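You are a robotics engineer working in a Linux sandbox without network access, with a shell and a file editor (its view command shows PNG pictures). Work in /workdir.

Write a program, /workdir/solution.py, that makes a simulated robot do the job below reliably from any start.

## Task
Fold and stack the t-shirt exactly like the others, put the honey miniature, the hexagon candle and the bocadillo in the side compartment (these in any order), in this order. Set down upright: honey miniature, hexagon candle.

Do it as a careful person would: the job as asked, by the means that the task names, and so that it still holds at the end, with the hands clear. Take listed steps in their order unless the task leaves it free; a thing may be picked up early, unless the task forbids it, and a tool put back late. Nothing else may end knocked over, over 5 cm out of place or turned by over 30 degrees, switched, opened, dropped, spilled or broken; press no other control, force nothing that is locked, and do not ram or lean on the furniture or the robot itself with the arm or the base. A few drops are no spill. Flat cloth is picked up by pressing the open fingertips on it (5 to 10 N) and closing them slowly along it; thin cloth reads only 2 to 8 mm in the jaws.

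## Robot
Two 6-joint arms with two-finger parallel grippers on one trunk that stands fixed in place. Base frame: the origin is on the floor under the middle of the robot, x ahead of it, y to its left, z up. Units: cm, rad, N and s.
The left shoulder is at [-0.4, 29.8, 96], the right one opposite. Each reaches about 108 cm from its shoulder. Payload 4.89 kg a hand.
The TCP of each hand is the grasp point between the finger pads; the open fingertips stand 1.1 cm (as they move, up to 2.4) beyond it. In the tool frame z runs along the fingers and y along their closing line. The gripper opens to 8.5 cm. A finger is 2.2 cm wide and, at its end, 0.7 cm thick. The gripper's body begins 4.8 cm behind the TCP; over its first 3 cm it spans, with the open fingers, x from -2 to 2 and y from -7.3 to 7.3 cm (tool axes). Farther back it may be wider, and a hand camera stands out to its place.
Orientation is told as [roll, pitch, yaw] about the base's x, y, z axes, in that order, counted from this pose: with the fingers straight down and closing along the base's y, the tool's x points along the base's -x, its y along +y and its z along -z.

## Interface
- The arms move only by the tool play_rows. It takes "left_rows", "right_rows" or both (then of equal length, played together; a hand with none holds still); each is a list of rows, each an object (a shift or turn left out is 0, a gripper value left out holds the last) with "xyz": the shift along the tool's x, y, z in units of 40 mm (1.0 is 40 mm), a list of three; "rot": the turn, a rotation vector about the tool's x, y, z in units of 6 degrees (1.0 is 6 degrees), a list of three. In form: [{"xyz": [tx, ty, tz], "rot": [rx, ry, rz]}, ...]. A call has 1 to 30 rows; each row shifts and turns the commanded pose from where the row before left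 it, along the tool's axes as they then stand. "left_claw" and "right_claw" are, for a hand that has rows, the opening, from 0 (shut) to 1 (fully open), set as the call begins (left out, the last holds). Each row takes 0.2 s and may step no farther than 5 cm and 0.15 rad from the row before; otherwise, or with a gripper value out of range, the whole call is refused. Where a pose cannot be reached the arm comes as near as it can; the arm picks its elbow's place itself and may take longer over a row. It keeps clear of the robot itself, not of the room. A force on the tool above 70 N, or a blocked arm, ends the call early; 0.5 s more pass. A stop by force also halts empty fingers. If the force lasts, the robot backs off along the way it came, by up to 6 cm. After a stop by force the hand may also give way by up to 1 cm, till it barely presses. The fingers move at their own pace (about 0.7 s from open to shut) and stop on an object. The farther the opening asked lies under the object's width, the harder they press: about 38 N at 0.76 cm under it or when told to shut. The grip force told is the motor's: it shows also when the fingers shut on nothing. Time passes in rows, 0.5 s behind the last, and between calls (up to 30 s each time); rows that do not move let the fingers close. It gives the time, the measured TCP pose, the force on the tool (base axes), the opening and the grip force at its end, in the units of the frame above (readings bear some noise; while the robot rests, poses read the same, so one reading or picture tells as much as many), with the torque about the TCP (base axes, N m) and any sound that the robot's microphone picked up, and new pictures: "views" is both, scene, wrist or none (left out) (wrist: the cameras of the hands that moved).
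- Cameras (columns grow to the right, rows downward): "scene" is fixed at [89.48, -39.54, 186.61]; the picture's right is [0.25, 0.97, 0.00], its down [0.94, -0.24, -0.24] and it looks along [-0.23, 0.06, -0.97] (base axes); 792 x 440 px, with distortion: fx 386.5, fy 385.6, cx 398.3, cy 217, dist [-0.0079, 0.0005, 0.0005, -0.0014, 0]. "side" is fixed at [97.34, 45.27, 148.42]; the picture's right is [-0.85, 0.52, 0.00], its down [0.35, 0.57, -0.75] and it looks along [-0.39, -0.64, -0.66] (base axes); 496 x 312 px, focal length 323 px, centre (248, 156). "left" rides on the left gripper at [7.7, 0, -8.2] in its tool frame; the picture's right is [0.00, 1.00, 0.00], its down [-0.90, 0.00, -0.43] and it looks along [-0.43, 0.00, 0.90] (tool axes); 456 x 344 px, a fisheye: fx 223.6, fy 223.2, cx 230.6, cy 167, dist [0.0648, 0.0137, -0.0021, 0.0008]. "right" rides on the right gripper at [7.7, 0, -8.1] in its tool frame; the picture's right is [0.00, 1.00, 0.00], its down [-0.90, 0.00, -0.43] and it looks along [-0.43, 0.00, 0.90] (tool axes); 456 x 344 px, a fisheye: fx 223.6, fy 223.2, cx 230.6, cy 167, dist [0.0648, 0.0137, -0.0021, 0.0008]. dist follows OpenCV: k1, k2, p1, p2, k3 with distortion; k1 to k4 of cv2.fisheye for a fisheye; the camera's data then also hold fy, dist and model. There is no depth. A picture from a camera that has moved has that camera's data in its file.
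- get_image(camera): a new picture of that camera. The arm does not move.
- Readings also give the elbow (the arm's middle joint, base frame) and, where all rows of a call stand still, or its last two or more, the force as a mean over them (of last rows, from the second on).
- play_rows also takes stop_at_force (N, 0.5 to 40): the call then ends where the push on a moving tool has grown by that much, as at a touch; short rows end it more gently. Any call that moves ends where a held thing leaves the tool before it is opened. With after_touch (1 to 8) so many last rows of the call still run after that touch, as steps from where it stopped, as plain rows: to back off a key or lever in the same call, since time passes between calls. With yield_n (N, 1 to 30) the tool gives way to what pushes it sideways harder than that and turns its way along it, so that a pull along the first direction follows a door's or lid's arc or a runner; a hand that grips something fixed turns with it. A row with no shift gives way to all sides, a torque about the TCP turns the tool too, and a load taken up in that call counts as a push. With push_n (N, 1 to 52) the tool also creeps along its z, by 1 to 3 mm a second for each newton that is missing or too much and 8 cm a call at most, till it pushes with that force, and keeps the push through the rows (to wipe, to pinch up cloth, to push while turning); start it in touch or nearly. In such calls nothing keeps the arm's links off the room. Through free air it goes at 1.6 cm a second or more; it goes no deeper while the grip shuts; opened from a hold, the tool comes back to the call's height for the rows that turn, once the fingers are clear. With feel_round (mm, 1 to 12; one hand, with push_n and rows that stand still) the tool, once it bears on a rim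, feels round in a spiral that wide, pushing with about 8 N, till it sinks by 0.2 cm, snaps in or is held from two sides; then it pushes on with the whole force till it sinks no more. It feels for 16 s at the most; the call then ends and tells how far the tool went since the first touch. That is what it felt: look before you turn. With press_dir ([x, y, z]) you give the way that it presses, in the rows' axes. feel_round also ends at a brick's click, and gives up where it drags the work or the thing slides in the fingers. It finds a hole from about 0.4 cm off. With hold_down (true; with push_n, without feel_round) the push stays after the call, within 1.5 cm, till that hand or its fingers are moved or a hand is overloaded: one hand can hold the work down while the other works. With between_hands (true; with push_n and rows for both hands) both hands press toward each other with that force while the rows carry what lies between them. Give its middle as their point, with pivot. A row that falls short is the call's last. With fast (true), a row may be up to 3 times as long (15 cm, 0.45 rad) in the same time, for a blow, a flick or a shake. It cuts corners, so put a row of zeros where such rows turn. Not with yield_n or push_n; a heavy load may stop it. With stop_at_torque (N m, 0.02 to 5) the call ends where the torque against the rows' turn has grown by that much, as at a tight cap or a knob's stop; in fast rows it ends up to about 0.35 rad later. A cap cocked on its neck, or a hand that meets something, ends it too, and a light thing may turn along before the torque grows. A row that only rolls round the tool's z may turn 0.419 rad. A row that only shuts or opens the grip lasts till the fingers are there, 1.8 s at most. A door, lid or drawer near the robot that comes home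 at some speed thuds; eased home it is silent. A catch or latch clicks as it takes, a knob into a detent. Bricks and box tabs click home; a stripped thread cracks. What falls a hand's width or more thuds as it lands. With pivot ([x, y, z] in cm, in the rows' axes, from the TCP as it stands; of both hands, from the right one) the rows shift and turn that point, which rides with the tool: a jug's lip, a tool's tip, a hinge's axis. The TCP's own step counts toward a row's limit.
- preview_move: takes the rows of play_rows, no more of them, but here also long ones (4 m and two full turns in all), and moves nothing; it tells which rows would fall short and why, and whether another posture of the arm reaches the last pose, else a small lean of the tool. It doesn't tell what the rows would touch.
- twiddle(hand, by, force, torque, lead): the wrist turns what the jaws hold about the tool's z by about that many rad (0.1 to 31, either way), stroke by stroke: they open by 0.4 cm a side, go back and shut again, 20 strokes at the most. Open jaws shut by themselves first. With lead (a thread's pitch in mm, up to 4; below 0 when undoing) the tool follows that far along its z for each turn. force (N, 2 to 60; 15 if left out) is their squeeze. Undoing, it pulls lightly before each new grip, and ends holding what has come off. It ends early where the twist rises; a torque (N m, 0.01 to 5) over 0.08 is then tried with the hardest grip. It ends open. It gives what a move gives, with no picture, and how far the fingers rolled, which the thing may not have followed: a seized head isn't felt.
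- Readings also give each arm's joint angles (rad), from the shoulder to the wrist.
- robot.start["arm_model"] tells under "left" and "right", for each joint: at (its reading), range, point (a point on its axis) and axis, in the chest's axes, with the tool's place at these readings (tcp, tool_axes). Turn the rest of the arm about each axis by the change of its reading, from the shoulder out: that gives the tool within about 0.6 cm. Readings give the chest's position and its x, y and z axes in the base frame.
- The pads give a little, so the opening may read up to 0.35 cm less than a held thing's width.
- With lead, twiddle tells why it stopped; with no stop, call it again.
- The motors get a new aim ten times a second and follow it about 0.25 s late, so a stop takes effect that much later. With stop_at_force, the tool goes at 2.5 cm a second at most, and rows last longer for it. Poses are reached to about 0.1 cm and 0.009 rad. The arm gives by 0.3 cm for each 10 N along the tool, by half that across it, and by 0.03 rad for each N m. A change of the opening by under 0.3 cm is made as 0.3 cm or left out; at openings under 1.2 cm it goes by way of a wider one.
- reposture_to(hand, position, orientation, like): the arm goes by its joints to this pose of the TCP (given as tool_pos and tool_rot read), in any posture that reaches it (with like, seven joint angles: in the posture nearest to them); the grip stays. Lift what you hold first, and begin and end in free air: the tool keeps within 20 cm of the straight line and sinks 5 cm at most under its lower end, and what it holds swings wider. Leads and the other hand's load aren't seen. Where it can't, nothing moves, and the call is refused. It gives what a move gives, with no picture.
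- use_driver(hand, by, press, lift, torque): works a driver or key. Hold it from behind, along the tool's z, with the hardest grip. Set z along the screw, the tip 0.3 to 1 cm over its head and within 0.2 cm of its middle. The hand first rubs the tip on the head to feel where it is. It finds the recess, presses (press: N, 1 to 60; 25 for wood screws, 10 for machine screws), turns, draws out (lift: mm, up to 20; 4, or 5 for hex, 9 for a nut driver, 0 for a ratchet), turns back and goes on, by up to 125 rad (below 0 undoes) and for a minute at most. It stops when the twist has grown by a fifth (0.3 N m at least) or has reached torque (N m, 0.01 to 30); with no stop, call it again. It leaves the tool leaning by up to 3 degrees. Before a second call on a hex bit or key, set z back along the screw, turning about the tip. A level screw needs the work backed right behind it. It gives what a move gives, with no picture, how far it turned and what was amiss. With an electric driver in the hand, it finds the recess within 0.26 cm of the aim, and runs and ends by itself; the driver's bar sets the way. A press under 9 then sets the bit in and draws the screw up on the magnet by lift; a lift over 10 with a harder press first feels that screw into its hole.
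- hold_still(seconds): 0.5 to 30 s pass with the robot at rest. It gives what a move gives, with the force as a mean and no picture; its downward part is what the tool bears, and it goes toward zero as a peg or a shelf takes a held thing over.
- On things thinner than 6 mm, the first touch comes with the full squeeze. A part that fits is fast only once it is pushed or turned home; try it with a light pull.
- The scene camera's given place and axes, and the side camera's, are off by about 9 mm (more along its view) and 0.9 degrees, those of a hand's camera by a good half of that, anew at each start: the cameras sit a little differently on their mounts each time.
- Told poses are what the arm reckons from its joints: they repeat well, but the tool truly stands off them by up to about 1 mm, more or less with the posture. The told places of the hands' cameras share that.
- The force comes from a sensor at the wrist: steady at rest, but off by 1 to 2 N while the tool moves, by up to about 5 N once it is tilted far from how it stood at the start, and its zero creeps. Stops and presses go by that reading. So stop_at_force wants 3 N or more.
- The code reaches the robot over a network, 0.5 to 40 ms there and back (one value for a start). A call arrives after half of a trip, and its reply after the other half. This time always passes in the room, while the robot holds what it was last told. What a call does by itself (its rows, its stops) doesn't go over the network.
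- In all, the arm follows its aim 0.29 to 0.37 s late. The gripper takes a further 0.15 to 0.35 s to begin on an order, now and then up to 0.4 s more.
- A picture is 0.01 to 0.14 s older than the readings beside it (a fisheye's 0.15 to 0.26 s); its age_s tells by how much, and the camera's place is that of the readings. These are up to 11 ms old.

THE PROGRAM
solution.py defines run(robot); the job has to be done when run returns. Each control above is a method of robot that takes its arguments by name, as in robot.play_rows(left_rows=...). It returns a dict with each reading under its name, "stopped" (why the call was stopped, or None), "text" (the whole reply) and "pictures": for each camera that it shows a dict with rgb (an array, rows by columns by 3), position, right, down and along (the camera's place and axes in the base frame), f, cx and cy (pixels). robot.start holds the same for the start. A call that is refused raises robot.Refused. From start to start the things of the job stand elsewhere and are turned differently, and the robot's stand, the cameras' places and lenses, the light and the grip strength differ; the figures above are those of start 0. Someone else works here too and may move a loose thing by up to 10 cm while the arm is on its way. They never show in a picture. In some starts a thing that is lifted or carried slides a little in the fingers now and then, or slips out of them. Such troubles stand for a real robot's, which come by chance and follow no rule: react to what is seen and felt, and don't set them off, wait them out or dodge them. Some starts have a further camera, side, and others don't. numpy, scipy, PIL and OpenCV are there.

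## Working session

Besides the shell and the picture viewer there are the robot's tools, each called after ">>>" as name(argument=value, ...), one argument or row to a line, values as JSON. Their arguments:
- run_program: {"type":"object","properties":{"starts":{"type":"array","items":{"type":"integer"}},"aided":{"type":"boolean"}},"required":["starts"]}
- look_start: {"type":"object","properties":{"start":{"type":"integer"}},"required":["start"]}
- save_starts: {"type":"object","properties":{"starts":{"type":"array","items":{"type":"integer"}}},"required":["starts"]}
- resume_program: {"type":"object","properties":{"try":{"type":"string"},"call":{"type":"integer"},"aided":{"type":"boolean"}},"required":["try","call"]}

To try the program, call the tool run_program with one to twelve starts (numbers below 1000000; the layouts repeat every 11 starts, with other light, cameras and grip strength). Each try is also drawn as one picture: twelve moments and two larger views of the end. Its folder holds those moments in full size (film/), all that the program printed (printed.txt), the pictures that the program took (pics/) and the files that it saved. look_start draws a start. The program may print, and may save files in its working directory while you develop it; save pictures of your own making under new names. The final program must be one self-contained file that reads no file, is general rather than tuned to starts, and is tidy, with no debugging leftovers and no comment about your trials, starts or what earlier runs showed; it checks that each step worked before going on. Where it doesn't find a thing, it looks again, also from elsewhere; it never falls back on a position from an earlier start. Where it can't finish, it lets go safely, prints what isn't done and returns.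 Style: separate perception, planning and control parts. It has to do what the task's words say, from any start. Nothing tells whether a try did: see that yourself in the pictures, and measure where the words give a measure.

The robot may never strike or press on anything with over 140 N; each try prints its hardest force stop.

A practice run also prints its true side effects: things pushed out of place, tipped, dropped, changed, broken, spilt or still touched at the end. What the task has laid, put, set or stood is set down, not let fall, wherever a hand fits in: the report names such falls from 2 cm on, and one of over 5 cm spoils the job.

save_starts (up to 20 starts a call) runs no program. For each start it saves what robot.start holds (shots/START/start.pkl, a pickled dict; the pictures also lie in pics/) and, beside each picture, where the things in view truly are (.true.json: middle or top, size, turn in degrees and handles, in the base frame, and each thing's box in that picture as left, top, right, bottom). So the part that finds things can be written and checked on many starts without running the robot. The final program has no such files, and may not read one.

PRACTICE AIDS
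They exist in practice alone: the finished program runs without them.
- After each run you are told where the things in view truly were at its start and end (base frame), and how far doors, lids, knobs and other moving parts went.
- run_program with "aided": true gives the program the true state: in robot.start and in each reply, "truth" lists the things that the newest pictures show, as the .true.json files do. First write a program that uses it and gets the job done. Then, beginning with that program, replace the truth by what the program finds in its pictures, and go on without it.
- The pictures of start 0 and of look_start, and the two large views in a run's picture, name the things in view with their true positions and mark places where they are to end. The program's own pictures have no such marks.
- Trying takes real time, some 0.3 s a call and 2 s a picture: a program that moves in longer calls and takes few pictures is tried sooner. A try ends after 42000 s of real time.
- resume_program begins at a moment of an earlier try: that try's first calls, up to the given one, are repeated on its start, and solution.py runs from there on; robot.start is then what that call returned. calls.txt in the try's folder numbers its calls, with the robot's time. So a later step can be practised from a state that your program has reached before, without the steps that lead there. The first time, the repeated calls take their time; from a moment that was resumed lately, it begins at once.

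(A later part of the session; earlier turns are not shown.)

```bash
cd /workdir/dev; cat geo.py mot.py site_.py site2.py site3.py
```

```text
import numpy as np, cv2
from scipy.spatial.transform import Rotation as Rot

class Cam:
    def __init__(s, p):
        s.rgb = p.get('rgb'); s.pos = np.array(p['position'], float)
        s.R = np.array([p['right'], p['down'], p['along']], float)
        s.fx = p['f']; s.fy = p.get('fy', p['f']); s.cx = p['cx']; s.cy = p['cy']
        s.model = p.get('model', 'pin'); s.dist = np.array(p.get('dist', [0]*5), float)
    def project(s, P):
        P = np.asarray(P, float)
        q = (P - s.pos) @ s.R.T
        if s.model == 'fisheye':
            r = np.hypot(q[..., 0], q[..., 1]) + 1e-9
            t = np.arctan2(r, q[..., 2]); k = s.dist; t2 = t*t
            td = t*(1 + t2*(k[0] + t2*(k[1] + t2*(k[2] + t2*k[3]))))
            x, y = q[..., 0]/r*td, q[..., 1]/r*td
        else:
            z = np.maximum(q[..., 2], 1e-3)
            x, y = q[..., 0]/z, q[..., 1]/z
            k1, k2, p1, p2, k3 = s.dist; r2 = np.minimum(x*x + y*y, 4)
            g = 1 + r2*(k1 + r2*(k2 + r2*k3))
            x, y = x*g + 2*p1*x*y + p2*(r2 + 2*x*x), y*g + p1*(r2 + 2*y*y) + 2*p2*x*y
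        return np.stack([s.fx*x + s.cx, s.fy*y + s.cy], -1)
    def rays(s, uv):
        uv = np.asarray(uv, float)
        x = (uv[..., 0] - s.cx)/s.fx; y = (uv[..., 1] - s.cy)/s.fy
        if s.model == 'fisheye':
            td = np.hypot(x, y) + 1e-9; t = td.copy(); k = s.dist
            for _ in range(8):
                t2 = t*t
                t = t - (t*(1 + t2*(k[0] + t2*(k[1] + t2*(k[2] + t2*k[3])))) - td)/(1 + t2*(3*k[0] + t2*(5*k[1] + t2*(7*k[2] + 9*t2*k[3]))))
            d = np.stack([x/td*np.sin(t), y/td*np.sin(t), np.cos(t)], -1)
        else:
            k1, k2, p1, p2, k3 = s.dist; a, b = x.copy(), y.copy()
            for _ in range(5):
                r2 = a*a + b*b; g = 1 + r2*(k1 + r2*(k2 + r2*k3))
                a, b = (x - 2*p1*a*b - p2*(r2 + 2*a*a))/g, (y - p1*(r2 + 2*b*b) - 2*p2*a*b)/g
            d = np.stack([a, b, np.ones_like(a)], -1); d /= np.linalg.norm(d, axis=-1, keepdims=True)
        return d @ s.R
    def on_plane(s, uv, z):
        d = s.rays(uv)
        return s.pos + d*((z - s.pos[2])/d[..., 2])[..., None]

def ortho(cam, x0, x1, y0, y1, z, res):
    """robot at the bottom, +x up, +y left"""
    xs = np.arange(x1, x0, -res); ys = np.arange(y1, y0, -res)
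    X, Y = np.meshgrid(xs, ys, indexing='ij')
    uv = cam.project(np.stack([X, Y, np.full_like(X, z)], -1)).astype(np.float32)
    return cv2.remap(cam.rgb, uv[..., 0], uv[..., 1], cv2.INTER_CUBIC)
"""Pose = [x, y, z, yaw, lean_x, lean_y] of the shut fingertips."""
import numpy as np, time, pickle, os
from scipy.spatial.transform import Rotation as Rot
from geo import *
np.set_printoptions(precision=1, suppress=True, linewidth=200)
HANDS = ('left', 'right'); OTHER = {'left': 'right', 'right': 'left'}
BASE = {'left': np.array([6., 42., 96.]), 'right': np.array([6., -42., 96.])}
SIDE = {'left': 1, 'right': -1}
R0 = np.diag([-1., 1., -1.]); UP = np.array([0, 0, 1., 0, 0, 0]); TIP = 2.45
def unit(v):
    v = np.asarray(v, float); return v/np.linalg.norm(v)
def hd(a): return np.array([np.cos(a), np.sin(a)])
def az(v): return np.arctan2(v[1], v[0])
def wrap(a): return (a + np.pi) % (2*np.pi) - np.pi
def pose(xy, z, yaw, tilt=0., toward=None): return np.r_[xy[:2], z, yaw, tilt*hd(yaw if toward is None else toward)]
def axes(P): return Rot.from_rotvec([P[5], -P[4], 0]).as_matrix() @ Rot.from_euler('z', P[3]).as_matrix() @ R0
def tcp(P):
    R = axes(P); return P[:3] - R[:, 2]*TIP, R
def from_tcp(p, rpy, near):
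    R = Rot.from_euler('xyz', rpy).as_matrix() @ R0; z = R[:, 2]
    lean = z[:2]/max(np.hypot(*z[:2]), 1e-9)*np.arccos(np.clip(-z[2], -1, 1))
    Q = Rot.from_rotvec([-lean[1], lean[0], 0]).as_matrix() @ R @ R0
    return np.r_[p + z*TIP, near + wrap(np.arctan2(Q[1, 0], Q[0, 0]) - near), lean]
def retreat(w): return 1.35*(w/8.5)**2.4
def arm(h, P):
    """slack of reach (cm), wrist roll (rad), height of wrist 1"""
    p, R = tcp(P); z = R[:, 2]; c = p - 24.2*z - BASE[h]; rho = max(np.hypot(*c[:2]), 14)
    a = az(c) + SIDE[h]*np.arcsin(13.3/rho); n = np.r_[-np.sin(a), np.cos(a), 0]
    out = unit(np.cross(z, n)); w = c - 10*out + SIDE[h]*13.3*n
    return 81.6 - np.linalg.norm(w), np.arctan2(R[:, 1] @ out, -R[:, 0] @ out), w[2] + 96
def radial(h, xy): return az(np.asarray(xy)[:2] - BASE[h][:2])
def grip_pose(h, xy, z, closing, yaw=None, most=0.62):
    """fingertips level, closing along heading `closing`; least lean that reaches"""
    r = radial(h, xy)
    if yaw is None: yaw = r + wrap(2*(closing + np.pi/2 - r))/2
    sg = np.sign(np.cos(yaw - r))
    for t in np.arange(0, most + .01, most/7):
        P = pose(xy, z, yaw, t*sg)
        if min(arm(h, P)[0], arm(h, P + UP*4)[0]) > 1.0: break
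    return P
def reach_pose(h, xy, z, yaw, most=0.62):
    for t in np.arange(0, most + .01, most/7):
        P = pose(xy, z, yaw, t, radial(h, xy))
        if arm(h, P)[0] > 1.0: break
    return P
def within_reach(h, P, need=0.7):
    """the same fingertip place, with as much more outward lean as reaching it takes"""
    out = np.r_[0, 0, 0, 0, hd(radial(h, P))]; lo, hi = 0., max(0, 1.15 + (P[2] - 96)/100 - P[4:] @ out[4:])
    if arm(h, P)[0] >= need: return P
    for _ in range(9):
        t = (lo + hi)/2
        lo, hi = (lo, t) if arm(h, P + out*t)[0] >= need else (t, hi)
    return P + out*hi

class Bot:
    def __init__(s, robot):
        s.r = robot; s.last = robot.start; s.t0 = time.time(); s.f = open('log.txt', 'a'); s.calls = 0; s.truth = {}; s.npic = 0
        s.cmd = {h: np.zeros(6) for h in HANDS}; s.sync(); s.note_truth(robot.start)
    def note_truth(s, r):
        for t in r.get('truth') or []:
            if t['name'].startswith('folded') and t['centre'][2] < 77: continue
            s.truth[t['name']] = t
    def say(s, *a): print(*a, file=s.f, flush=True)
    def at(s, h): return from_tcp(np.array(s.last[h+'_tool_pos']), s.last[h+'_tool_rot'], s.cmd[h][3])
    def force(s, h): return np.array(s.last[h+'_force'])
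    def width(s, h): return s.last[h+'_width']
    def sync(s, hands=HANDS):
        for h in hands: s.cmd[h] = s.at(h)
    def log(s, tag='', hands=HANDS):
        L = s.last
        s.say(f"#{s.calls} [{L['clock']:.1f}s r{time.time()-s.t0:.0f}] {tag}", *[f"{h[0].upper()}{s.at(h)[:2]} z{s.at(h)[2]:.2f} F{s.force(h)} w{s.width(h)}" for h in hands], L.get('stopped') or '')
    def play(s, **k):
        s.last = s.r.play_rows(**k); s.calls += 1
        short = [l for l in s.last['text'].split('\n') if 'out of reach' in l or 'short' in l or 'would meet' in l]
        if short: s.say('   !!', short[0][:200])
        if s.last['stopped'] and 'stop_at_force' not in k: s.say('   !!', s.last['stopped'])
        if s.last['stopped'] or short or 'push_n' in k: s.sync([h for h in HANDS if h+'_rows' in k])
        return not (s.last['stopped'] or short)
    def plan(s, ways, step, turn, smooth):
        hands = [h for h in HANDS if any(h in w for w in ways)]; W = {h: [s.cmd[h]] for h in hands}; T = [0.]; raw = dict(s.cmd)
        for w in ways:
            to = {h: np.array(w.get(h, raw[h]), float) for h in hands}
            m = 1 + int(max(np.linalg.norm((to[h] - raw[h])*[1, 1, 1, 10, 10, 10]) for h in hands)/3)
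            for u in np.arange(1, m + 1)/m:
                n = w.get('n', 1e-6)/m
                for h in hands:
                    a = W[h][-1]; b = within_reach(h, raw[h] + (to[h] - raw[h])*u); W[h].append(b)
                    n = max(n, (np.linalg.norm(b[:3] - a[:3]) + TIP*np.linalg.norm(b[4:] - a[4:]))/step, (abs(b[3] - a[3]) + np.linalg.norm(b[4:] - a[4:]))/turn)
                T.append(T[-1] + n)
            raw.update(to)
        N = int(np.ceil(T[-1])); t = np.arange(N + 1)*T[-1]/N; out = {}
        for h in hands:
            X = np.stack([np.interp(t, T, np.array(W[h])[:, i]) for i in range(6)], 1)
            if smooth > 1:
                k = np.ones(int(np.ceil(smooth))); k[[0, -1]] -= (len(k) - smooth)/2; k /= k.sum(); m = len(k) - 1
                X = np.vstack([X[:1]]*m + [X] + [X[-1:]]*m); X = np.stack([np.convolve(X[:, i], k, 'valid') for i in range(6)], 1)
            out[h] = X[1:]
        return out
    def go(s, *ways, step=4.8, turn=0.14, smooth=1, **k):
        if step > 5 or turn > 0.15: k['fast'] = True
        paths = s.plan(ways, step, turn, smooth); n = len(next(iter(paths.values())))
        for i in range(0, n, 30):
            rows = {}
            for h, X in paths.items():
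                p, R = tcp(s.cmd[h]); out = []
                for P in X[i:i+30]:
                    q, Q = tcp(P)
                    out.append({'xyz': list(R.T @ (q - p)/4), 'rot': list(Rot.from_matrix(R.T @ Q).as_rotvec()/np.radians(6))}); p, R = q, Q
                s.cmd[h] = P; rows[h+'_rows'] = out
            if not s.play(**rows, **k): return False
        return True
    def move(s, h, *poses, claw=None, **k):
        if claw is not None: k[h+'_claw'] = claw/8.5
        return s.go(*[{h: P} for P in poses], **k)
    def claw(s, h, w, n=1): return s.play(**{h+'_rows': [{}]*n, h+'_claw': w/8.5})
    def pic(s, c, tag=None, **extra):
        r = s.r.get_image(camera=c); p = r['pictures'][c]; s.calls += 1; s.note_truth(r)
        if tag:
            pickle.dump({'pic': p, 'truth': r.get('truth'), 'state': {k: v for k, v in r.items() if k not in ('pictures', 'text')}, **extra}, open(f'{s.npic:02d}{tag}_{c}.pkl', 'wb')); s.npic += 1
        return Cam(p)
    def shirt(s):
        t = s.truth['yellow t-shirt']; return np.vstack([t['own_corners'], t['neck']])
from mot import *
def outside(poly, p):
    """signed distance of points to a convex polygon, >0 outside"""
    e = np.roll(poly, -1, 0) - poly; L = np.linalg.norm(e, axis=1); t = e/L[:, None]; n = np.c_[t[:, 1], -t[:, 0]]
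    n *= np.sign(((poly - poly.mean(0))*n).sum(1))[:, None]
    d = p @ n.T - (poly*n).sum(1); s = p @ t.T - (poly*t).sum(1); far = np.hypot(d, s - np.clip(s, 0, L)).min(-1)
    return np.where(d.max(-1) > 0, far, -far)
class Frame:
    """x toward the right of someone at the hem, y from hem to collar"""
    def __init__(s, o, a): s.o = np.array(o[:2], float); s.a = a; s.M = np.array([hd(a - np.pi/2), hd(a)])
    def __call__(s, p): return s.o + np.asarray(p, float) @ s.M
    def local(s, p): return (np.asarray(p)[..., :2] - s.o) @ s.M.T
def both(pts): return [(sg*x, y) for x, y in pts for sg in (1, -1)]
def search(d, bare, cloth, reach, headings, pivot, over=(), soft=2.0, bias=None):
    from scipy.ndimage import map_coordinates
    G = np.stack(np.meshgrid(np.arange(0, 160, 1.), np.arange(-130, 130, 1.), indexing='ij'), -1)
    field = {k: outside(d[k], G) for k in ('table', 'hamper', 'board')}
    X, Y, A = np.meshgrid(np.arange(25, 105, 1.5), np.arange(-80, 60, 1.5), np.radians(headings), indexing='ij')
    c = np.stack([X, Y], -1).reshape(-1, 2); A = A.ravel(); keep = (outside(d['table'], c) < 0) & (outside(d['hamper'], c) > 0); c, A = c[keep], A[keep]
    ey = np.c_[np.cos(A), np.sin(A)]; ex = np.c_[ey[:, 1], -ey[:, 0]]
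    W = lambda p: c + (p[0] - pivot[0])*ex + (p[1] - pivot[1])*ey
    at = lambda k, p: map_coordinates(field[k], (W(p) + [0, 130]).T, order=1, mode='nearest')
    m = [np.minimum(-at('table', p) - 1, at('hamper', p) - 1.5) for p in bare] + [at('board', p) - 3 for p in list(bare) + list(cloth)] + [4 - at('table', p) for p in cloth]
    m += [at('board', p) for p in over] + [r - np.linalg.norm(W(p) - BASE[h][:2], axis=1) for h, p, r in reach]
    m = np.array(m); cost = np.exp(-np.clip(m, -30, 30)/soft).sum(0); i = cost.argmin()
    return Frame(W((0, 0))[i], A[i]), m[:, i].min(), int(m[:, i].argmin())
def collar_site(d, headings=np.arange(120, 281, 5)):
    R = [(h, (SIDE[h]*x, y), r) for h in HANDS for x, y, r in [(22, 16, 106), (22, 42, 105), (22, 33, 103.5), (13.5, 39, 101)]]
    return search(d, both([(15, 40), (6, 44), (0, 45), (14, 36), (7, 37)]), both([(24, 32), (21, 25), (16, 15), (8, 15), (16, 22), (8, 25), (20, 38)]), R, headings, (0, 40), both([(23, 42)]))
def half_site(d, sg):
    R = [(h, (SIDE[h]*x, y), r) for h in HANDS for x, y, r in [(13.5, 40, 103), (13.5, 21, 105)]] + [('left', (sg*9.5, 23), 101), ('right', (sg*9.5, 41), 101)]
    return search(d, [(sg*x, y) for x in (6, 13) for y in (20, 28, 36, 44)], both([(24, 32), (21, 24), (16, 21), (16, 44), (8, 44), (8, 21), (0, 44), (20, 38)]), R, np.arange(170, 281, 5), (sg*9.5, 32))
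if __name__ == '__main__':
    import cv2; from mont import *
    ims = []
    for L, d in pickle.load(open('layouts.pkl', 'rb')).items():
        f = lambda p: (np.array(p)[..., :2] - d['o']) @ d['A'].T; g = lambda p: np.round(np.stack([(f(p)[..., 0] + 12)*3.2, (90 - f(p)[..., 1])*3.2], -1)).astype(int)
        im = np.full((310, 440, 3), 255, np.uint8); cv2.polylines(im, [g(d['table'])], True, (0, 0, 0), 2)
        for k in ('hamper', 'board'): cv2.fillPoly(im, [g(d[k])], (60, 100, 160))
        for h, c in (('left', (0, 160, 0)), ('right', (200, 0, 0))): cv2.circle(im, tuple(g(BASE[h])), int(103*3.2), c, 1)
        txt = f'{L}:'
        for (F, m, i), y0, col in ((collar_site(d), 15, (0, 0, 255)), (half_site(d, 1), 21.5, (0, 200, 200)), (half_site(d, -1), 21.5, (255, 0, 255))):
            half = np.array([[15.5, y0], [16, 25], [21, 25], [24.5, 32], [15, 40], [6, 44], [0, 42]]); cv2.polylines(im, [g(F(np.vstack([half, half[::-1]*[-1, 1]])))], True, col, 2)
            txt += f' {m:.1f}/{np.degrees(F.a):.0f}/c{i}'
        ims.append(label(im, txt))
    cv2.imwrite('../v/a.png', grid(ims, 4))
from site_ import *
from scipy.ndimage import map_coordinates
def turned(p, phi):
    """shirt coordinates -> hanging coordinates (y along gravity)"""
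    return np.asarray(p, float) @ np.array([[np.cos(phi), np.sin(phi)], [-np.sin(phi), np.cos(phi)]])
def diag_site(d, tilt=5):
    phi = np.radians(38.7 - tilt); T = lambda *p: [tuple(turned(q, phi)) for q in p]
    (R, L), pin = T((-23, 33), (15, 2)), T((-12, 39), (12, 39))
    bare = T((-14, 38), (14, 38), (-5, 44), (5, 44), (-11, 42), (11, 42), (-11, 34), (11, 34), (0, 38))
    cloth = T((-24, 32), (24, 31), (20, 35), (-20, 35), (16, 22), (15, 2), (5, 9), (-5, 17), (-15, 25))
    G = np.stack(np.meshgrid(np.arange(0, 160, 1.), np.arange(-130, 130, 1.), indexing='ij'), -1)
    field = {k: outside(d[k], G) for k in ('table', 'hamper', 'board')}; best = []
    for face in (1, -1):
        X, Y, A = np.meshgrid(np.arange(25, 105, 1.5), np.arange(-80, 60, 1.5), np.radians(np.arange(-75, 76, 5) + 90 + 90*face), indexing='ij')
        c = np.stack([X, Y], -1).reshape(-1, 2); A = A.ravel(); keep = (outside(d['table'], c) < 0) & (outside(d['hamper'], c) > 0); c, A = c[keep], A[keep]
        ey = np.c_[np.cos(A), np.sin(A)]; ex = np.c_[ey[:, 1], -ey[:, 0]]*face; pv = T((0, 41))[0]
        W = lambda p: c + (p[0] - pv[0])*ex + (p[1] - pv[1])*ey
        at = lambda k, p: map_coordinates(field[k], (W(p) + [0, 130]).T, order=1, mode='nearest')
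        m = [np.minimum(-at('table', p) - 1, at('hamper', p) - 1.5) for p in bare] + [at('board', p) - 3 for p in bare + cloth] + [3 - at('table', p) for p in cloth]
        m += [r - np.linalg.norm(W(p) - BASE[h][:2], axis=1) for h, p, r in [('right', R, 103), ('right', (R[0], R[1] + 26), 107), ('left', (L[0], R[1] + 26), 107), ('left', L, 103), ('right', pin[0], 100), ('left', pin[1], 100)]]
        m += [np.linalg.norm(W(p) - BASE[h][:2], axis=1) - 38 for h, p in [('right', R), ('right', (R[0], R[1] + 26)), ('left', (L[0], R[1] + 26)), ('left', L)]]
        m = np.array(m); cost = np.exp(-np.clip(m, -30, 30)/2.).sum(0); i = cost.argmin()
        F = Frame(W((0, 0))[i], A[i]); F.M[0] *= face; F.face = face; best.append((cost[i], F, m[:, i].min(), int(m[:, i].argmin())))
    return best
if __name__ == '__main__':
    import cv2; from mont import *
    ims = []
    for L, d in pickle.load(open('layouts.pkl', 'rb')).items():
        f = lambda p: (np.array(p)[..., :2] - d['o']) @ d['A'].T; g = lambda p: np.round(np.stack([(f(p)[..., 0] + 12)*3.2, (90 - f(p)[..., 1])*3.2], -1)).astype(int)
        im = np.full((310, 440, 3), 255, np.uint8); cv2.polylines(im, [g(d['table'])], True, (0, 0, 0), 2)
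        for k in ('hamper', 'board'): cv2.fillPoly(im, [g(d[k])], (60, 100, 160))
        for h, c in (('left', (0, 160, 0)), ('right', (200, 0, 0))): cv2.circle(im, tuple(g(BASE[h])), int(103*3.2), c, 1)
        txt = f'{L}:'
        for (c, F, m, i), col in zip(diag_site(d), ((0, 0, 255), (255, 0, 255))):
            P = turned([[15, 2], [16, 25], [21, 25], [24.5, 32], [15, 40], [5, 44], [0, 42.5], [-5, 44], [-15, 40], [-24.5, 32]], np.radians(33.7)); cv2.polylines(im, [g(F(P))], True, col, 2)
            txt += f' {m:.1f}/{np.degrees(F.a):.0f}/c{i}/{c:.2f}'
        ims.append(label(im, txt))
    cv2.imwrite('../v/a.png', grid(ims, 4))
from site2 import *
def up_site(d, tilt=5, lo=140):
    phi = np.radians(38.7 - tilt)
    R, L = (-23, 33), (15, 2); pin = (-13.5, 39.5), (13.5, 39.5)
    G = np.stack(np.meshgrid(np.arange(0, 160, 1.), np.arange(-130, 130, 1.), indexing='ij'), -1)
    field = {k: outside(d[k], G) for k in ('table', 'hamper', 'board')}
    X, Y, A = np.meshgrid(np.arange(25, 105, 1.), np.arange(-80, 60, 1.), np.radians(np.arange(lo, 261, 4)), indexing='ij')
    c = np.stack([X, Y], -1).reshape(-1, 2); A = A.ravel(); keep = (outside(d['table'], c) < 0) & (outside(d['hamper'], c) > 0); c, A = c[keep], A[keep]
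    ey = np.c_[np.cos(A), np.sin(A)]; ex = np.c_[ey[:, 1], -ey[:, 0]]
    W = lambda p: c + p[0]*ex + (p[1] - 41)*ey
    at = lambda k, p: map_coordinates(field[k], (W(p) + [0, 130]).T, order=1, mode='nearest')
    top = [(-24, 32), (-19, 36), (-13, 40), (-5, 44), (5, 44), (13, 40), (19, 36), (24, 32)]
    m = {}
    for p in pin: m['ham', p] = at('hamper', p) - 3.5; m['tab', p] = -at('table', p) - 3
    for p in [(0, 43), (7, 42), (-7, 42)]: m['ham', p] = at('hamper', p); m['tab', p] = -at('table', p)
    for p in top: m['board', p] = at('board', p) - 2.5
    for h, p, r in [('right', R, 104), ('left', L, 108), ('right', pin[0], 100), ('left', pin[1], 100)]: m['reach', p] = r - np.linalg.norm(W(p) - BASE[h][:2], axis=1)
    dn = np.array([-np.sin(phi), np.cos(phi)])*-1; dn = -turned((0, 1), -phi)
    m['reach L0', 0] = 110 - np.linalg.norm(W(L - dn*29) - BASE['left'][:2], axis=1)
    m['near R0', 0] = np.linalg.norm(W(R - dn*29) - BASE['right'][:2], axis=1) - 30
    M = np.array(list(m.values())); cost = np.exp(-np.clip(M, -30, 30)/1.5).sum(0); i = cost.argmin()
    F = Frame(W((0, 0))[i], A[i]); return F, [(k, round(M[j, i], 1)) for j, k in sorted(enumerate(m), key=lambda t: M[t[0], i])[:3]]
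if __name__ == '__main__':
    import cv2; from mont import *
    ims = []
    for L, d in pickle.load(open('layouts.pkl', 'rb')).items():
        f = lambda p: (np.array(p)[..., :2] - d['o']) @ d['A'].T; g = lambda p: np.round(np.stack([(f(p)[..., 0] + 12)*3.2, (90 - f(p)[..., 1])*3.2], -1)).astype(int)
        im = np.full((310, 440, 3), 255, np.uint8); cv2.polylines(im, [g(d['table'])], True, (0, 0, 0), 2)
        for k in ('hamper', 'board'): cv2.fillPoly(im, [g(d[k])], (60, 100, 160))
        for h, c in (('left', (0, 160, 0)), ('right', (200, 0, 0))): cv2.circle(im, tuple(g(BASE[h])), int(100*3.2), c, 1)
        F, m = up_site(d); print(L, round(np.degrees(F.a)), F((0, 41)), [(k, float(x)) for k, x in m])
        cv2.polylines(im, [g(F([[15, 2], [16, 25], [21, 25], [24.5, 32], [15, 40], [5, 44], [0, 42.5], [-5, 44], [-15, 40], [-24.5, 32]]))], True, (0, 0, 255), 2)
        for sg in (1, -1): cv2.circle(im, tuple(g(F((sg*13.5, 39.5)))), 4, (0, 0, 0), -1)
        ims.append(label(im, str(L)))
    cv2.imwrite('../v/a.png', grid(ims, 4))
```

```bash
cd /workdir/dev; cat exp.py
```

```text
from mot import *
from site2 import *
from scipy.ndimage import map_coordinates, binary_fill_holes, distance_transform_edt as edt
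FAST = dict(step=11, turn=0.35, smooth=2); EASY = dict(step=7, turn=0.25, smooth=5.5)
def yellow(rgb):
    g = np.log(cv2.GaussianBlur(rgb.astype(np.float32), (0, 0), 0.8) + 12); return 2*g[..., 1] - g[..., 0] - g[..., 2]
def plan(cam, img, F, box, z, res):
    P = F(np.stack(np.meshgrid(np.arange(box[0], box[1], 1/res), np.arange(box[2], box[3], 1/res), indexing='ij'), -1))
    uv = cam.project(np.concatenate([P, np.full(P.shape[:2] + (1,), z)], -1)).astype(np.float32)
    return cv2.remap(img, uv[..., 0], uv[..., 1], cv2.INTER_LINEAR)
def edge(x): return np.interp(np.abs(x), [0, 2.5, 5.1, 7, 10, 15, 20, 24.5], [43.2, 43.25, 44, 42.6, 41.3, 39.1, 35.4, 31.5])
def fit_collar(cam, F, z, at0=(0, 42), sigma=4.):
    """F: expected shirt frame"""
    box = (-35, 35, 15, 65); res = 5; Y = plan(cam, yellow(cam.rgb), F, box, z, res); t = np.percentile(Y, 90) - .2
    for _ in range(5): t = (np.median(Y[Y > t]) + np.percentile(Y[Y <= t], 70))/2
    m = binary_fill_holes(Y > t)
    sd = (edt(~m) - edt(m))/res; xs = np.r_[np.arange(-13, 22.1, 1.), np.arange(-7, 7.1, .5)]; T = np.c_[xs, edge(xs) - 42]; I = np.c_[xs, edge(xs) - 44][:27:3]
    def cost(q):
        c, s = np.cos(q[:, 2:]), np.sin(q[:, 2:]); at = lambda P: map_coordinates(sd, [(q[:, :1] + c*P[:, 0] - s*P[:, 1] - box[0])*res, (q[:, 1:2] + s*P[:, 0] + c*P[:, 1] - box[2])*res], order=1, mode='nearest')
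        return np.minimum(np.abs(at(T)), 1.2).mean(1) + np.clip(at(I) + .5, 0, 3).mean(1) + 0.04*((q[:, 0] - at0[0])**2 + 0.4*(q[:, 1] - at0[1])**2)/sigma**2 + 0.4*q[:, 2]**2
    q = np.stack(np.meshgrid(np.arange(-12, 12.1, .5), np.arange(30, 54, .5), np.arange(-.6, .61, .04)), -1).reshape(-1, 3); q = q[cost(q).argmin()]
    q = q + np.stack(np.meshgrid(*[np.arange(-4, 5)*k for k in (.12, .12, .01)]), -1).reshape(-1, 3); c = cost(q); q = q[c.argmin()]
    o = F(q[:2]); ey = np.array([-np.sin(q[2]), np.cos(q[2])]) @ F.M; G = Frame(o - 42*ey, az(ey)); G.M[0] *= np.sign(G.M[0] @ F.M[0])
    return G, c.min(), q
def low(P, w): t = np.hypot(*P[4:]); return 1.1*np.sin(t) - retreat(w)*np.cos(t)
def grip(h, xy, z, heading, w, lean=0., play=1.3):
    r = radial(h, xy); best = None
    for dv in np.arange(-play, play + .01, .1):
        yaw = r + wrap(heading + dv - r)
        for t in np.arange(-.6, .61, .1):
            c = dv**2 + 2*(t - lean)**2
            if best and c >= best[0]: continue
            P = pose(xy, z, yaw, t); P[2] += low(P, w); a, b = arm(h, P), arm(h, P + UP*4)
            if min(a[0], b[0]) > 1 and abs(a[1]) < 2.8: best = c, P
    return best[1] if best else reach_pose(h, xy, z, r)
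class X(Bot):
    TZ = 74.4
    def both(s, w, n=1): return s.play(left_rows=[{}]*n, right_rows=[{}]*n, left_claw=w/8.5, right_claw=w/8.5)
    def park(s, h): return pose(BASE[h][:2] + 50*hd(0.15*SIDE[h] - (0.35 if h == 'right' else 0)), 112, 0)
    def view(s, tag, c, F, h='right', z=112, **k):
        a = radial(h, c); r = min(np.linalg.norm(c - BASE[h][:2]) - 8, 74); o = OTHER[h]
        s.go({h: pose(BASE[h][:2] + r*hd(a), z, a), o: pose(c + 42*unit(BASE[o][:2] + [30, 20*SIDE[o]] - c), 105, radial(o, c), .3)}, left_claw=1, right_claw=1, **FAST)
        s.go({h: s.cmd[h]}); return s.pic(h, tag, frame=(F.o, F.a), **k)
    def pinch2(s, way, w, high=12, need=4., again=None):
        way = dict(way)
        for attempt in range(3):
            claws = {h + '_claw': w/8.5 for h in way}
            if attempt == 0: s.go({h: P + UP*high for h, P in way.items()}, {h: P + UP*2 for h, P in way.items()}, **claws, **FAST)
            else: s.go({h: s.cmd[h] + UP*2 for h in way}); s.go({h: P + UP*2 for h, P in way.items()}, {'n': 3}, **claws)
            f0 = {h: s.force(h)[2] for h in way}; s.go(way)
            for i in range(4):
                f = {h: s.force(h)[2] - f0[h] for h in way}; s.say('   press', *[f'{h[0]} {s.at(h)[2] - low(s.cmd[h], w):.2f} {f[h]:.1f}' for h in way])
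                if min(f.values()) > need - 1: break
                s.go({h: s.cmd[h] - UP*np.clip((need + 2 - f[h])*.05, 0, .3) for h in way})
            s.play(**{h + '_rows': [{}] for h in way}, **{h + '_claw': 0 for h in way}); s.log('  shut')
            way = {h: P + (again[h] if again else 0) for h, P in way.items() if s.width(h) < .08}
            if not way: return True
        return False
    def stretch(s, most, by=1.2, limit=1.3):
        e = np.r_[unit(s.cmd['left'][:3] - s.cmd['right'][:3]), 0, 0, 0]; f0 = s.force('right') - s.force('left'); n = 0
        while n < most:
            s.go({h: s.cmd[h] + e*SIDE[h]*by/2 for h in HANDS}); n += by; f = (s.force('right') - s.force('left') - f0) @ e[:3]/2
            s.say('   stretch', round(s.span(), 1), round(f, 2))
            if f > limit: break
    def span(s): return np.linalg.norm(s.cmd['left'][:3] - s.cmd['right'][:3])
    def others(s, tag):
        s.pic('scene', tag)
        if 'side' in s.r.start['pictures']: s.pic('side', tag)
    def where(s, tag, F, z):
        k = s.shirt(); s.say('  ==', tag, *np.c_[F.local(k), k[:, 2] - z], 'top', round(s.truth['yellow t-shirt']['top_z'] - z, 1)); return k

def gifts(b, T, d):
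    h = 'right'; comp = b.truth['side compartment']; bc = d['board'].mean(0); b.move('left', pose((35, 62), 112, .3), **FAST)
    def look(tag):
        a = radial(h, bc); b.move(h, pose(bc - 3*hd(a), 102, a), claw=8.5, **FAST); b.go({h: b.cmd[h]}); b.pic(h, tag, frame=(bc - 22*T.M[1], T.a))
    look('gifts'); along = np.radians(b.truth['gift board']['yaw']); cx = T.local(np.array(comp['top']))
    names = sorted(('honey miniature', 'hexagon candle', 'bocadillo'), key=lambda n: -T.local(np.array(b.truth[n]['centre']))[0])
    for name, y in zip(names, (-8.3, 0, 8.3)):
      for attempt in range(2):
        t = b.truth[name]; b.say(t); c = np.array(t['centre']); H = t['size'][2]; yaw = np.radians(t['yaw']); foot = t['foot_top_z'][0]
        if t['tilt'] > 20: break
        if name[0] == 'b': head, w = yaw, 3.4
        elif name[1] == 'e': head, w = along + wrap(6*(yaw - along))/6, 3.6
        else: head, w = along, 4.2
        r = radial(h, c); head = r + wrap(2*(head - r))/2; up = max(0.4, H - 3.4)
        P = pose(c, foot + up - retreat(w), head); b.move(h, P + UP*12, P + UP*4, P, claw=w + 2.5, **FAST); b.claw(h, w - .45); b.say('   grip', b.width(h), b.last['right_grip_force'])
        xy = T(cx + [0, y]); r = radial(h, xy); Q = pose(xy, 75.1 + up - retreat(w), r + wrap(2*(T.a - r))/2); M = Q + UP*3.9; M[:2] = T(cx + [0, 18]); P[2] = M[2]
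        if not b.move(h, P, M, Q + UP*3.9, Q + UP*0.8, step=4, turn=.3, smooth=2):
            b.log('  slip', [h]); b.move(h, b.cmd[h] + UP*10, claw=8.5); look('slip'); continue
        b.move(h, Q - UP*0.6, step=.3, stop_at_force=3); b.say('   down', round(b.at(h)[2] - Q[2], 2))
        b.claw(h, w + 1.2); b.move(h, Q + UP*12, step=8); break
    xy = T(cx); a = radial(h, xy); b.move(h, pose(xy - 3*hd(a), 108, a), claw=8.5, **FAST); b.pic(h, 'end', frame=(T((0, -22)), T.a))

H = dict(face=1, tilt=5, xs=12.5, ws=3.5, deep=2.4, roll=.06, xc=0, ul=0., hl=0., back=0., sg=1, off=3, lean=1., over=1.5, wa=3.5, hem=9.5, uo=1.2, p1=6.3, p2=-8.3)
V = [dict(H, xs=13.5), dict(H, lean=1.05), dict(H, deep=1.7, ws=3, roll=.1, ul=.9, lean=.6), dict(H, xs=10.5, over=0), dict(H, xs=13.5, deep=1.7, ws=3, roll=.1, ul=.9, wa=4.5),
     dict(H, deep=3.4, ws=2.8, roll=0, ul=-.3, hl=-.3, lean=1.1, over=3), dict(H, xc=1, ws=3, roll=0), dict(H, back=2, wa=3), dict(H, xs=11.5, ul=.5, lean=1.1, wa=4.5, over=0), dict(H, xs=15, ul=-.3, hl=-.3),
     dict(H, face=-1, xs=13, ul=1., lean=1.1), dict(H, face=-1, xs=13, ul=1., deep=2., over=0)]
STARTS = [0, 1, 3, 4, 5, 6, 7, 8, 9, 10, 14, 20]

def run(robot, s):
    b = X(robot); v = V[STARTS.index(s)]; b.say(v); k = b.shirt(); TZ = b.TZ; top = 79.2
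    d = pickle.load(open('/workdir/dev/layouts.pkl', 'rb'))[s % 11]; G = diag_site(d, v['tilt'])[v['face'] < 0][1]; phi = np.radians(38.7 - v['tilt'])
    cen = np.array(b.truth['yellow t-shirt']['centre'][:2]); hp = d['hamper'].mean(0)
    b.view('pile', hp, Frame(hp, 3.93)); pile = b.truth['folded yellow t-shirt']
    T = Frame(pile['centre'], np.radians(pile['yaw']) + np.pi/2)
    if (d['board'].mean(0) - T.o) @ T.M[1] < 0: T = Frame(T.o, T.a + np.pi)
    b.say('face', G.face, 'pile', T.o, np.degrees(T.a))
    try: fold(b, v, d, G, phi, T, cen, TZ, top)
    except Stop as e: b.say('STOP', e); b.both(6); b.go({h: b.cmd[h] + UP*max(0, 105 - b.cmd[h][2]) for h in HANDS})
    b.log('end')
class Stop(Exception): pass
def fold(b, v, d, G, phi, T, cen, TZ, top):
    TV = Frame(T((0, -22)), T.a)
    S = pose([76, -27], 140, .3, 1.05, radial('right', (76, -27))); aL = radial('left', S)*1.1; h = 'right'
    a = radial(h, cen); b.go({'left': pose(S[:2] - 40*hd(aL), 104, aL, 1.05), h: pose(BASE[h][:2] + 74*hd(a), 112, a)}, **FAST); b.pic(h, 'heap', frame=(cen - 22*hd(a), a)); k = b.shirt()
    A = grip(h, k[3, :2], TZ, radial(h, k[3]), 4, play=.4); b.pinch2({h: A}, 4, 14, 3, {h: np.r_[unit(cen - k[3, :2])*.7, 0, 0, 0, 0]})
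    b.move(h, A + UP*20, S, **EASY); b.log('hung'); z = 91.5
    for attempt in range(3):
        for da in (.25, -.45):
            P = pose(S[:2] - 19*hd(aL + da), z, aL + da, 1.05); b.go({'left': P}, {'left': P, 'n': 2}, left_claw=1, **FAST); b.pic('left', 'hang'); k = b.shirt(); b.say('  hang', *k); z = k[1, 2] + .5
        off = k[2, :2] - k[1, :2]; a = max(aL + np.arange(-.5, .51, .1), key=lambda a: (off @ hd(a) > 3.5)*3 + abs(off @ hd(a + np.pi/2)) + off @ hd(a) - abs(a - aL))
        P = pose(k[1, :2] + hd(a)*(2.7 + .4*attempt), k[1, 2] + 0.9, a, 1.05)
        b.move('left', P - np.r_[hd(a)*11, 0, 0, 0, 0], P - np.r_[hd(a)*4, 0, 0, 0, 0], {0: P}[0], claw=6.5, step=5, turn=.3, smooth=3); b.claw('left', 0); b.log('air grasp')
        if b.width('left') > .08: break
        b.move('left', P - np.r_[hd(a)*14, 0, 0, 0, 0], claw=8.5)
    # diagonal
    def hold(h, xy, z, t): a = radial(h, xy) - SIDE[h]*0.5; return pose(xy, z, a, t)
    (R, L) = turned(np.array([(-23, 33), (15, 2)]) + ((.4, 2.5) if G.face > 0 else (2, 4)), phi); y1 = (R[1] + L[1])/2; c, sn = np.cos(np.radians(v['tilt'])), np.sin(np.radians(v['tilt'])); xm = (R[0] + L[0])/2
    m0 = (b.cmd['left'][:3] + b.cmd['right'][:3])/2; m1 = np.r_[G((xm, y1 + 25)), 110]; ways = []
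    for u, ang in ((.3, -50), (.65, -20), (1, v['tilt'])):
        e = np.r_[G.M[0]*np.cos(np.radians(ang)), np.sin(np.radians(ang))]; m = m0 + (m1 - m0)*u
        ways.append({h: hold(h, m + SIDE[h]*e*22, (m + SIDE[h]*e*22)[2], .9) for h in HANDS})
    b.go(*ways, **EASY); b.log('level'); b.stretch(10, 1.5); b.others('diag'); b.where('diag', G, TZ); half = b.span()/2 - .3
    two = lambda y, z, t: {h: hold(h, G((xm + SIDE[h]*half*c, y + (R[1] - y1)*-SIDE[h]*(z < 8))), TZ + max(z + SIDE[h]*half*sn, 6.5 if h == 'left' else 3), t) for h in HANDS}
    b.go(two(y1 + 26, 27, .75), two(y1 + 4, 9, .6), two(y1, 3, .55), step=3.5, smooth=2); b.log('laid'); b.both(4)
    b.go({h: b.cmd[h] - np.r_[axes(b.cmd[h])[:, 2]*5, 0, 0, 0] + UP*9 for h in HANDS}, step=8)
    F = Frame(G.o, az(turned((0, 1), phi) @ G.M)); F.M[0] *= G.face
    cam = b.view('laid', F((0, 36)), F); k = b.where('laid', F, TZ); q0 = fit_collar(cam, F, 74.8)[2]; F, c, q = fit_collar(cam, F, 74.8, F.local(k[4]) - [0, .7], 1.); b.say('collar', round(c, 2), q[:2], round(q[2], 2), 'free', q0[:2], 'hem0', F.local(k[0]))
    pickle.dump((F.o, F.a), open('fit.pk', 'wb'))
    # shoulders
    xs, w, deep = v['xs'], v['ws'], v['deep']; ye = float(edge(xs)); ideal = {h: az(-SIDE[h]*F.M[0]) for h in HANDS}; yp = ye - deep + w/2; Lh = ye - deep + .8
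    if v['xc']: ideal = {h: az(-F.M[1]) for h in HANDS}; yp = ye - 2; Lh = yp
    if min(outside(d['hamper'], F((sg*xs, ye - deep))) for sg in (1, -1)) < 2.2: raise Stop('hamper')
    way = {h: grip(h, F((SIDE[h]*xs, yp)), TZ + .05, ideal[h], w, .1) for h in HANDS}; dev = {h: wrap(way[h][3] - az(-SIDE[h]*F.M[0])) for h in HANDS}; b.say('way', *[way[h][3:] for h in HANDS], 'dev', *dev.values())
    for h in HANDS: way[h][4:] -= F.M[1]*v['roll']; way[h][2] += v['roll']*w/2
    if not b.pinch2(way, w, again={h: np.r_[-F.M[1]*.4, 0, 0, 0, 0] for h in HANDS}) or max(b.width(h) for h in HANDS) > .9: raise Stop('shoulders')
    half = xs - v['xc']*w/2; x0 = v['sg']*(v['off'] - 9.45)
    def sh(y, z, lean=0.):
        out = {}
        for h in HANDS:
            xy = T((x0 + SIDE[h]*half, y)); r = radial(h, xy); yaw = r + wrap(az(-SIDE[h]*T.M[0]) + dev[h]*(1 if v['xc'] else .7) - r)
            out[h] = np.r_[xy, top + z, yaw, -SIDE[h]*T.M[0]*(.25 + max(0, z - 15)/100) - T.M[1]*lean]
        return out
    def inward(h): return np.r_[-SIDE[h]*F.M[0]*(xs - half), 0, 0, 0, 0]
    hl, ul = v['hl'], v['ul']
    b.go({h: b.cmd[h] + UP*24 + np.r_[-F.M[1]*10, 0, 0, 0, 0] + inward(h) for h in HANDS}, {h: b.cmd[h] + UP*42 + np.r_[-F.M[1]*10, 0, 0, 0, 0] + inward(h) for h in HANDS}, sh(2, Lh + 8, hl), sh(v['hem'], Lh + 4, hl), **EASY); b.log('over pile')
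    b.stretch(3, 1., .9); half = b.span()/2 - .2
    b.others('sh'); k = b.where('sh', T, top)
    fold_y = (10.7 + v['hem'] - 41)/2; up = Lh - (v['hem'] - fold_y) - .8; yend = 10.7 - (44 - Lh) + .6
    b.go(sh(v['hem'], Lh + .5, hl), sh(fold_y - v['uo'], up, hl), step=3.2, smooth=1.5); b.others('u'); b.where('u', T, top)
    end = [sh(yend + v['back'], 4, ul), sh(yend + v['back'], 2.8, ul)] if v['back'] else [sh(yend - 2, 4, ul)]
    b.go(sh(fold_y + up*.5, up*.68, (ul + hl)*.5), *end, sh(yend, 1.6 + max(ul - .6, 0), ul), step=2.6, turn=.2, smooth=1.5); b.log('half laid'); b.others('v'); b.both(2.5)
    b.go({h: b.cmd[h] + np.r_[T.M[1]*3*ul, 2, 0, 0, 0] for h in HANDS}, {h: b.cmd[h] + np.r_[T.M[1]*4*ul, 12, 0, 0, 0] for h in HANDS}, step=6)
    b.view('half', T((x0, 0)), TV); b.where('half', T, top); b.say(*[T.local(np.array(c)) for c in b.truth['yellow t-shirt']['corners']])
    # line A
    sg, w, lean = v['sg'], v['wa'], v['lean']; ys = {'right': v['p1'], 'left': v['p2']}
    way = {h: grip(h, T((sg*v['off'], ys[h])), top + .2, T.a + (h == 'right')*np.pi, w, .4, .3) for h in HANDS}
    if not b.pinch2(way, w, need=5, again={h: np.r_[SIDE[h]*T.M[1]*.7, 0, 0, 0, 0] for h in HANDS}): raise Stop('line')
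    def za(u, z, lean=0.): return {h: np.r_[T((sg*u, ys[h])), top + z, way[h][3], way[h][4:]*(1 - lean*.5) - sg*T.M[0]*lean] for h in HANDS}
    top_len = 18.9 - w/2 + .5
    b.go(za(v['off'] - 3, 12), za(3, 33), za(5, 33), step=4.5, smooth=4); b.log('line A'); s0 = b.span(); b.stretch(2.4, .8, 1.); ys = {h: ys[h] - SIDE[h]*(b.span() - s0 - .3)/2 for h in HANDS}; b.others('a'); b.where('a', T, top)
    b.go(za(5, top_len + 14.5), za(-9.45 - v['over'], top_len, .2*lean), step=3.2, smooth=1.5); b.others('z')
    uend = 9.45 - w/2*min(1, np.sin(lean)*1.15)
    b.go(za(-9.45 + top_len*.5, top_len*.7, lean*.6), za(uend - 2, 4.6, lean), za(uend, 2.2, lean), step=2.6, turn=.2, smooth=1.5); b.log('z laid'); b.say(*[b.cmd[h][3:] for h in HANDS]); b.others('y'); b.both(2.2)
    b.go({h: b.cmd[h] - np.r_[axes(b.cmd[h])[:, 2]*4, 0, 0, 0] for h in HANDS}, {h: b.cmd[h] - np.r_[axes(b.cmd[h])[:, 2]*5, 0, 0, 0] + UP*10 for h in HANDS}, step=5)
    b.view('done', T.o, TV); b.where('done', T, top); b.say(*[T.local(np.array(c)) for c in b.truth['yellow t-shirt']['corners']]); b.others('done')
    a = radial('left', T.o); b.move('left', pose(T.o - 22*hd(a), 92, a, .85), **FAST); b.go({'left': b.cmd['left']}); b.pic('left', 'oblique')
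```

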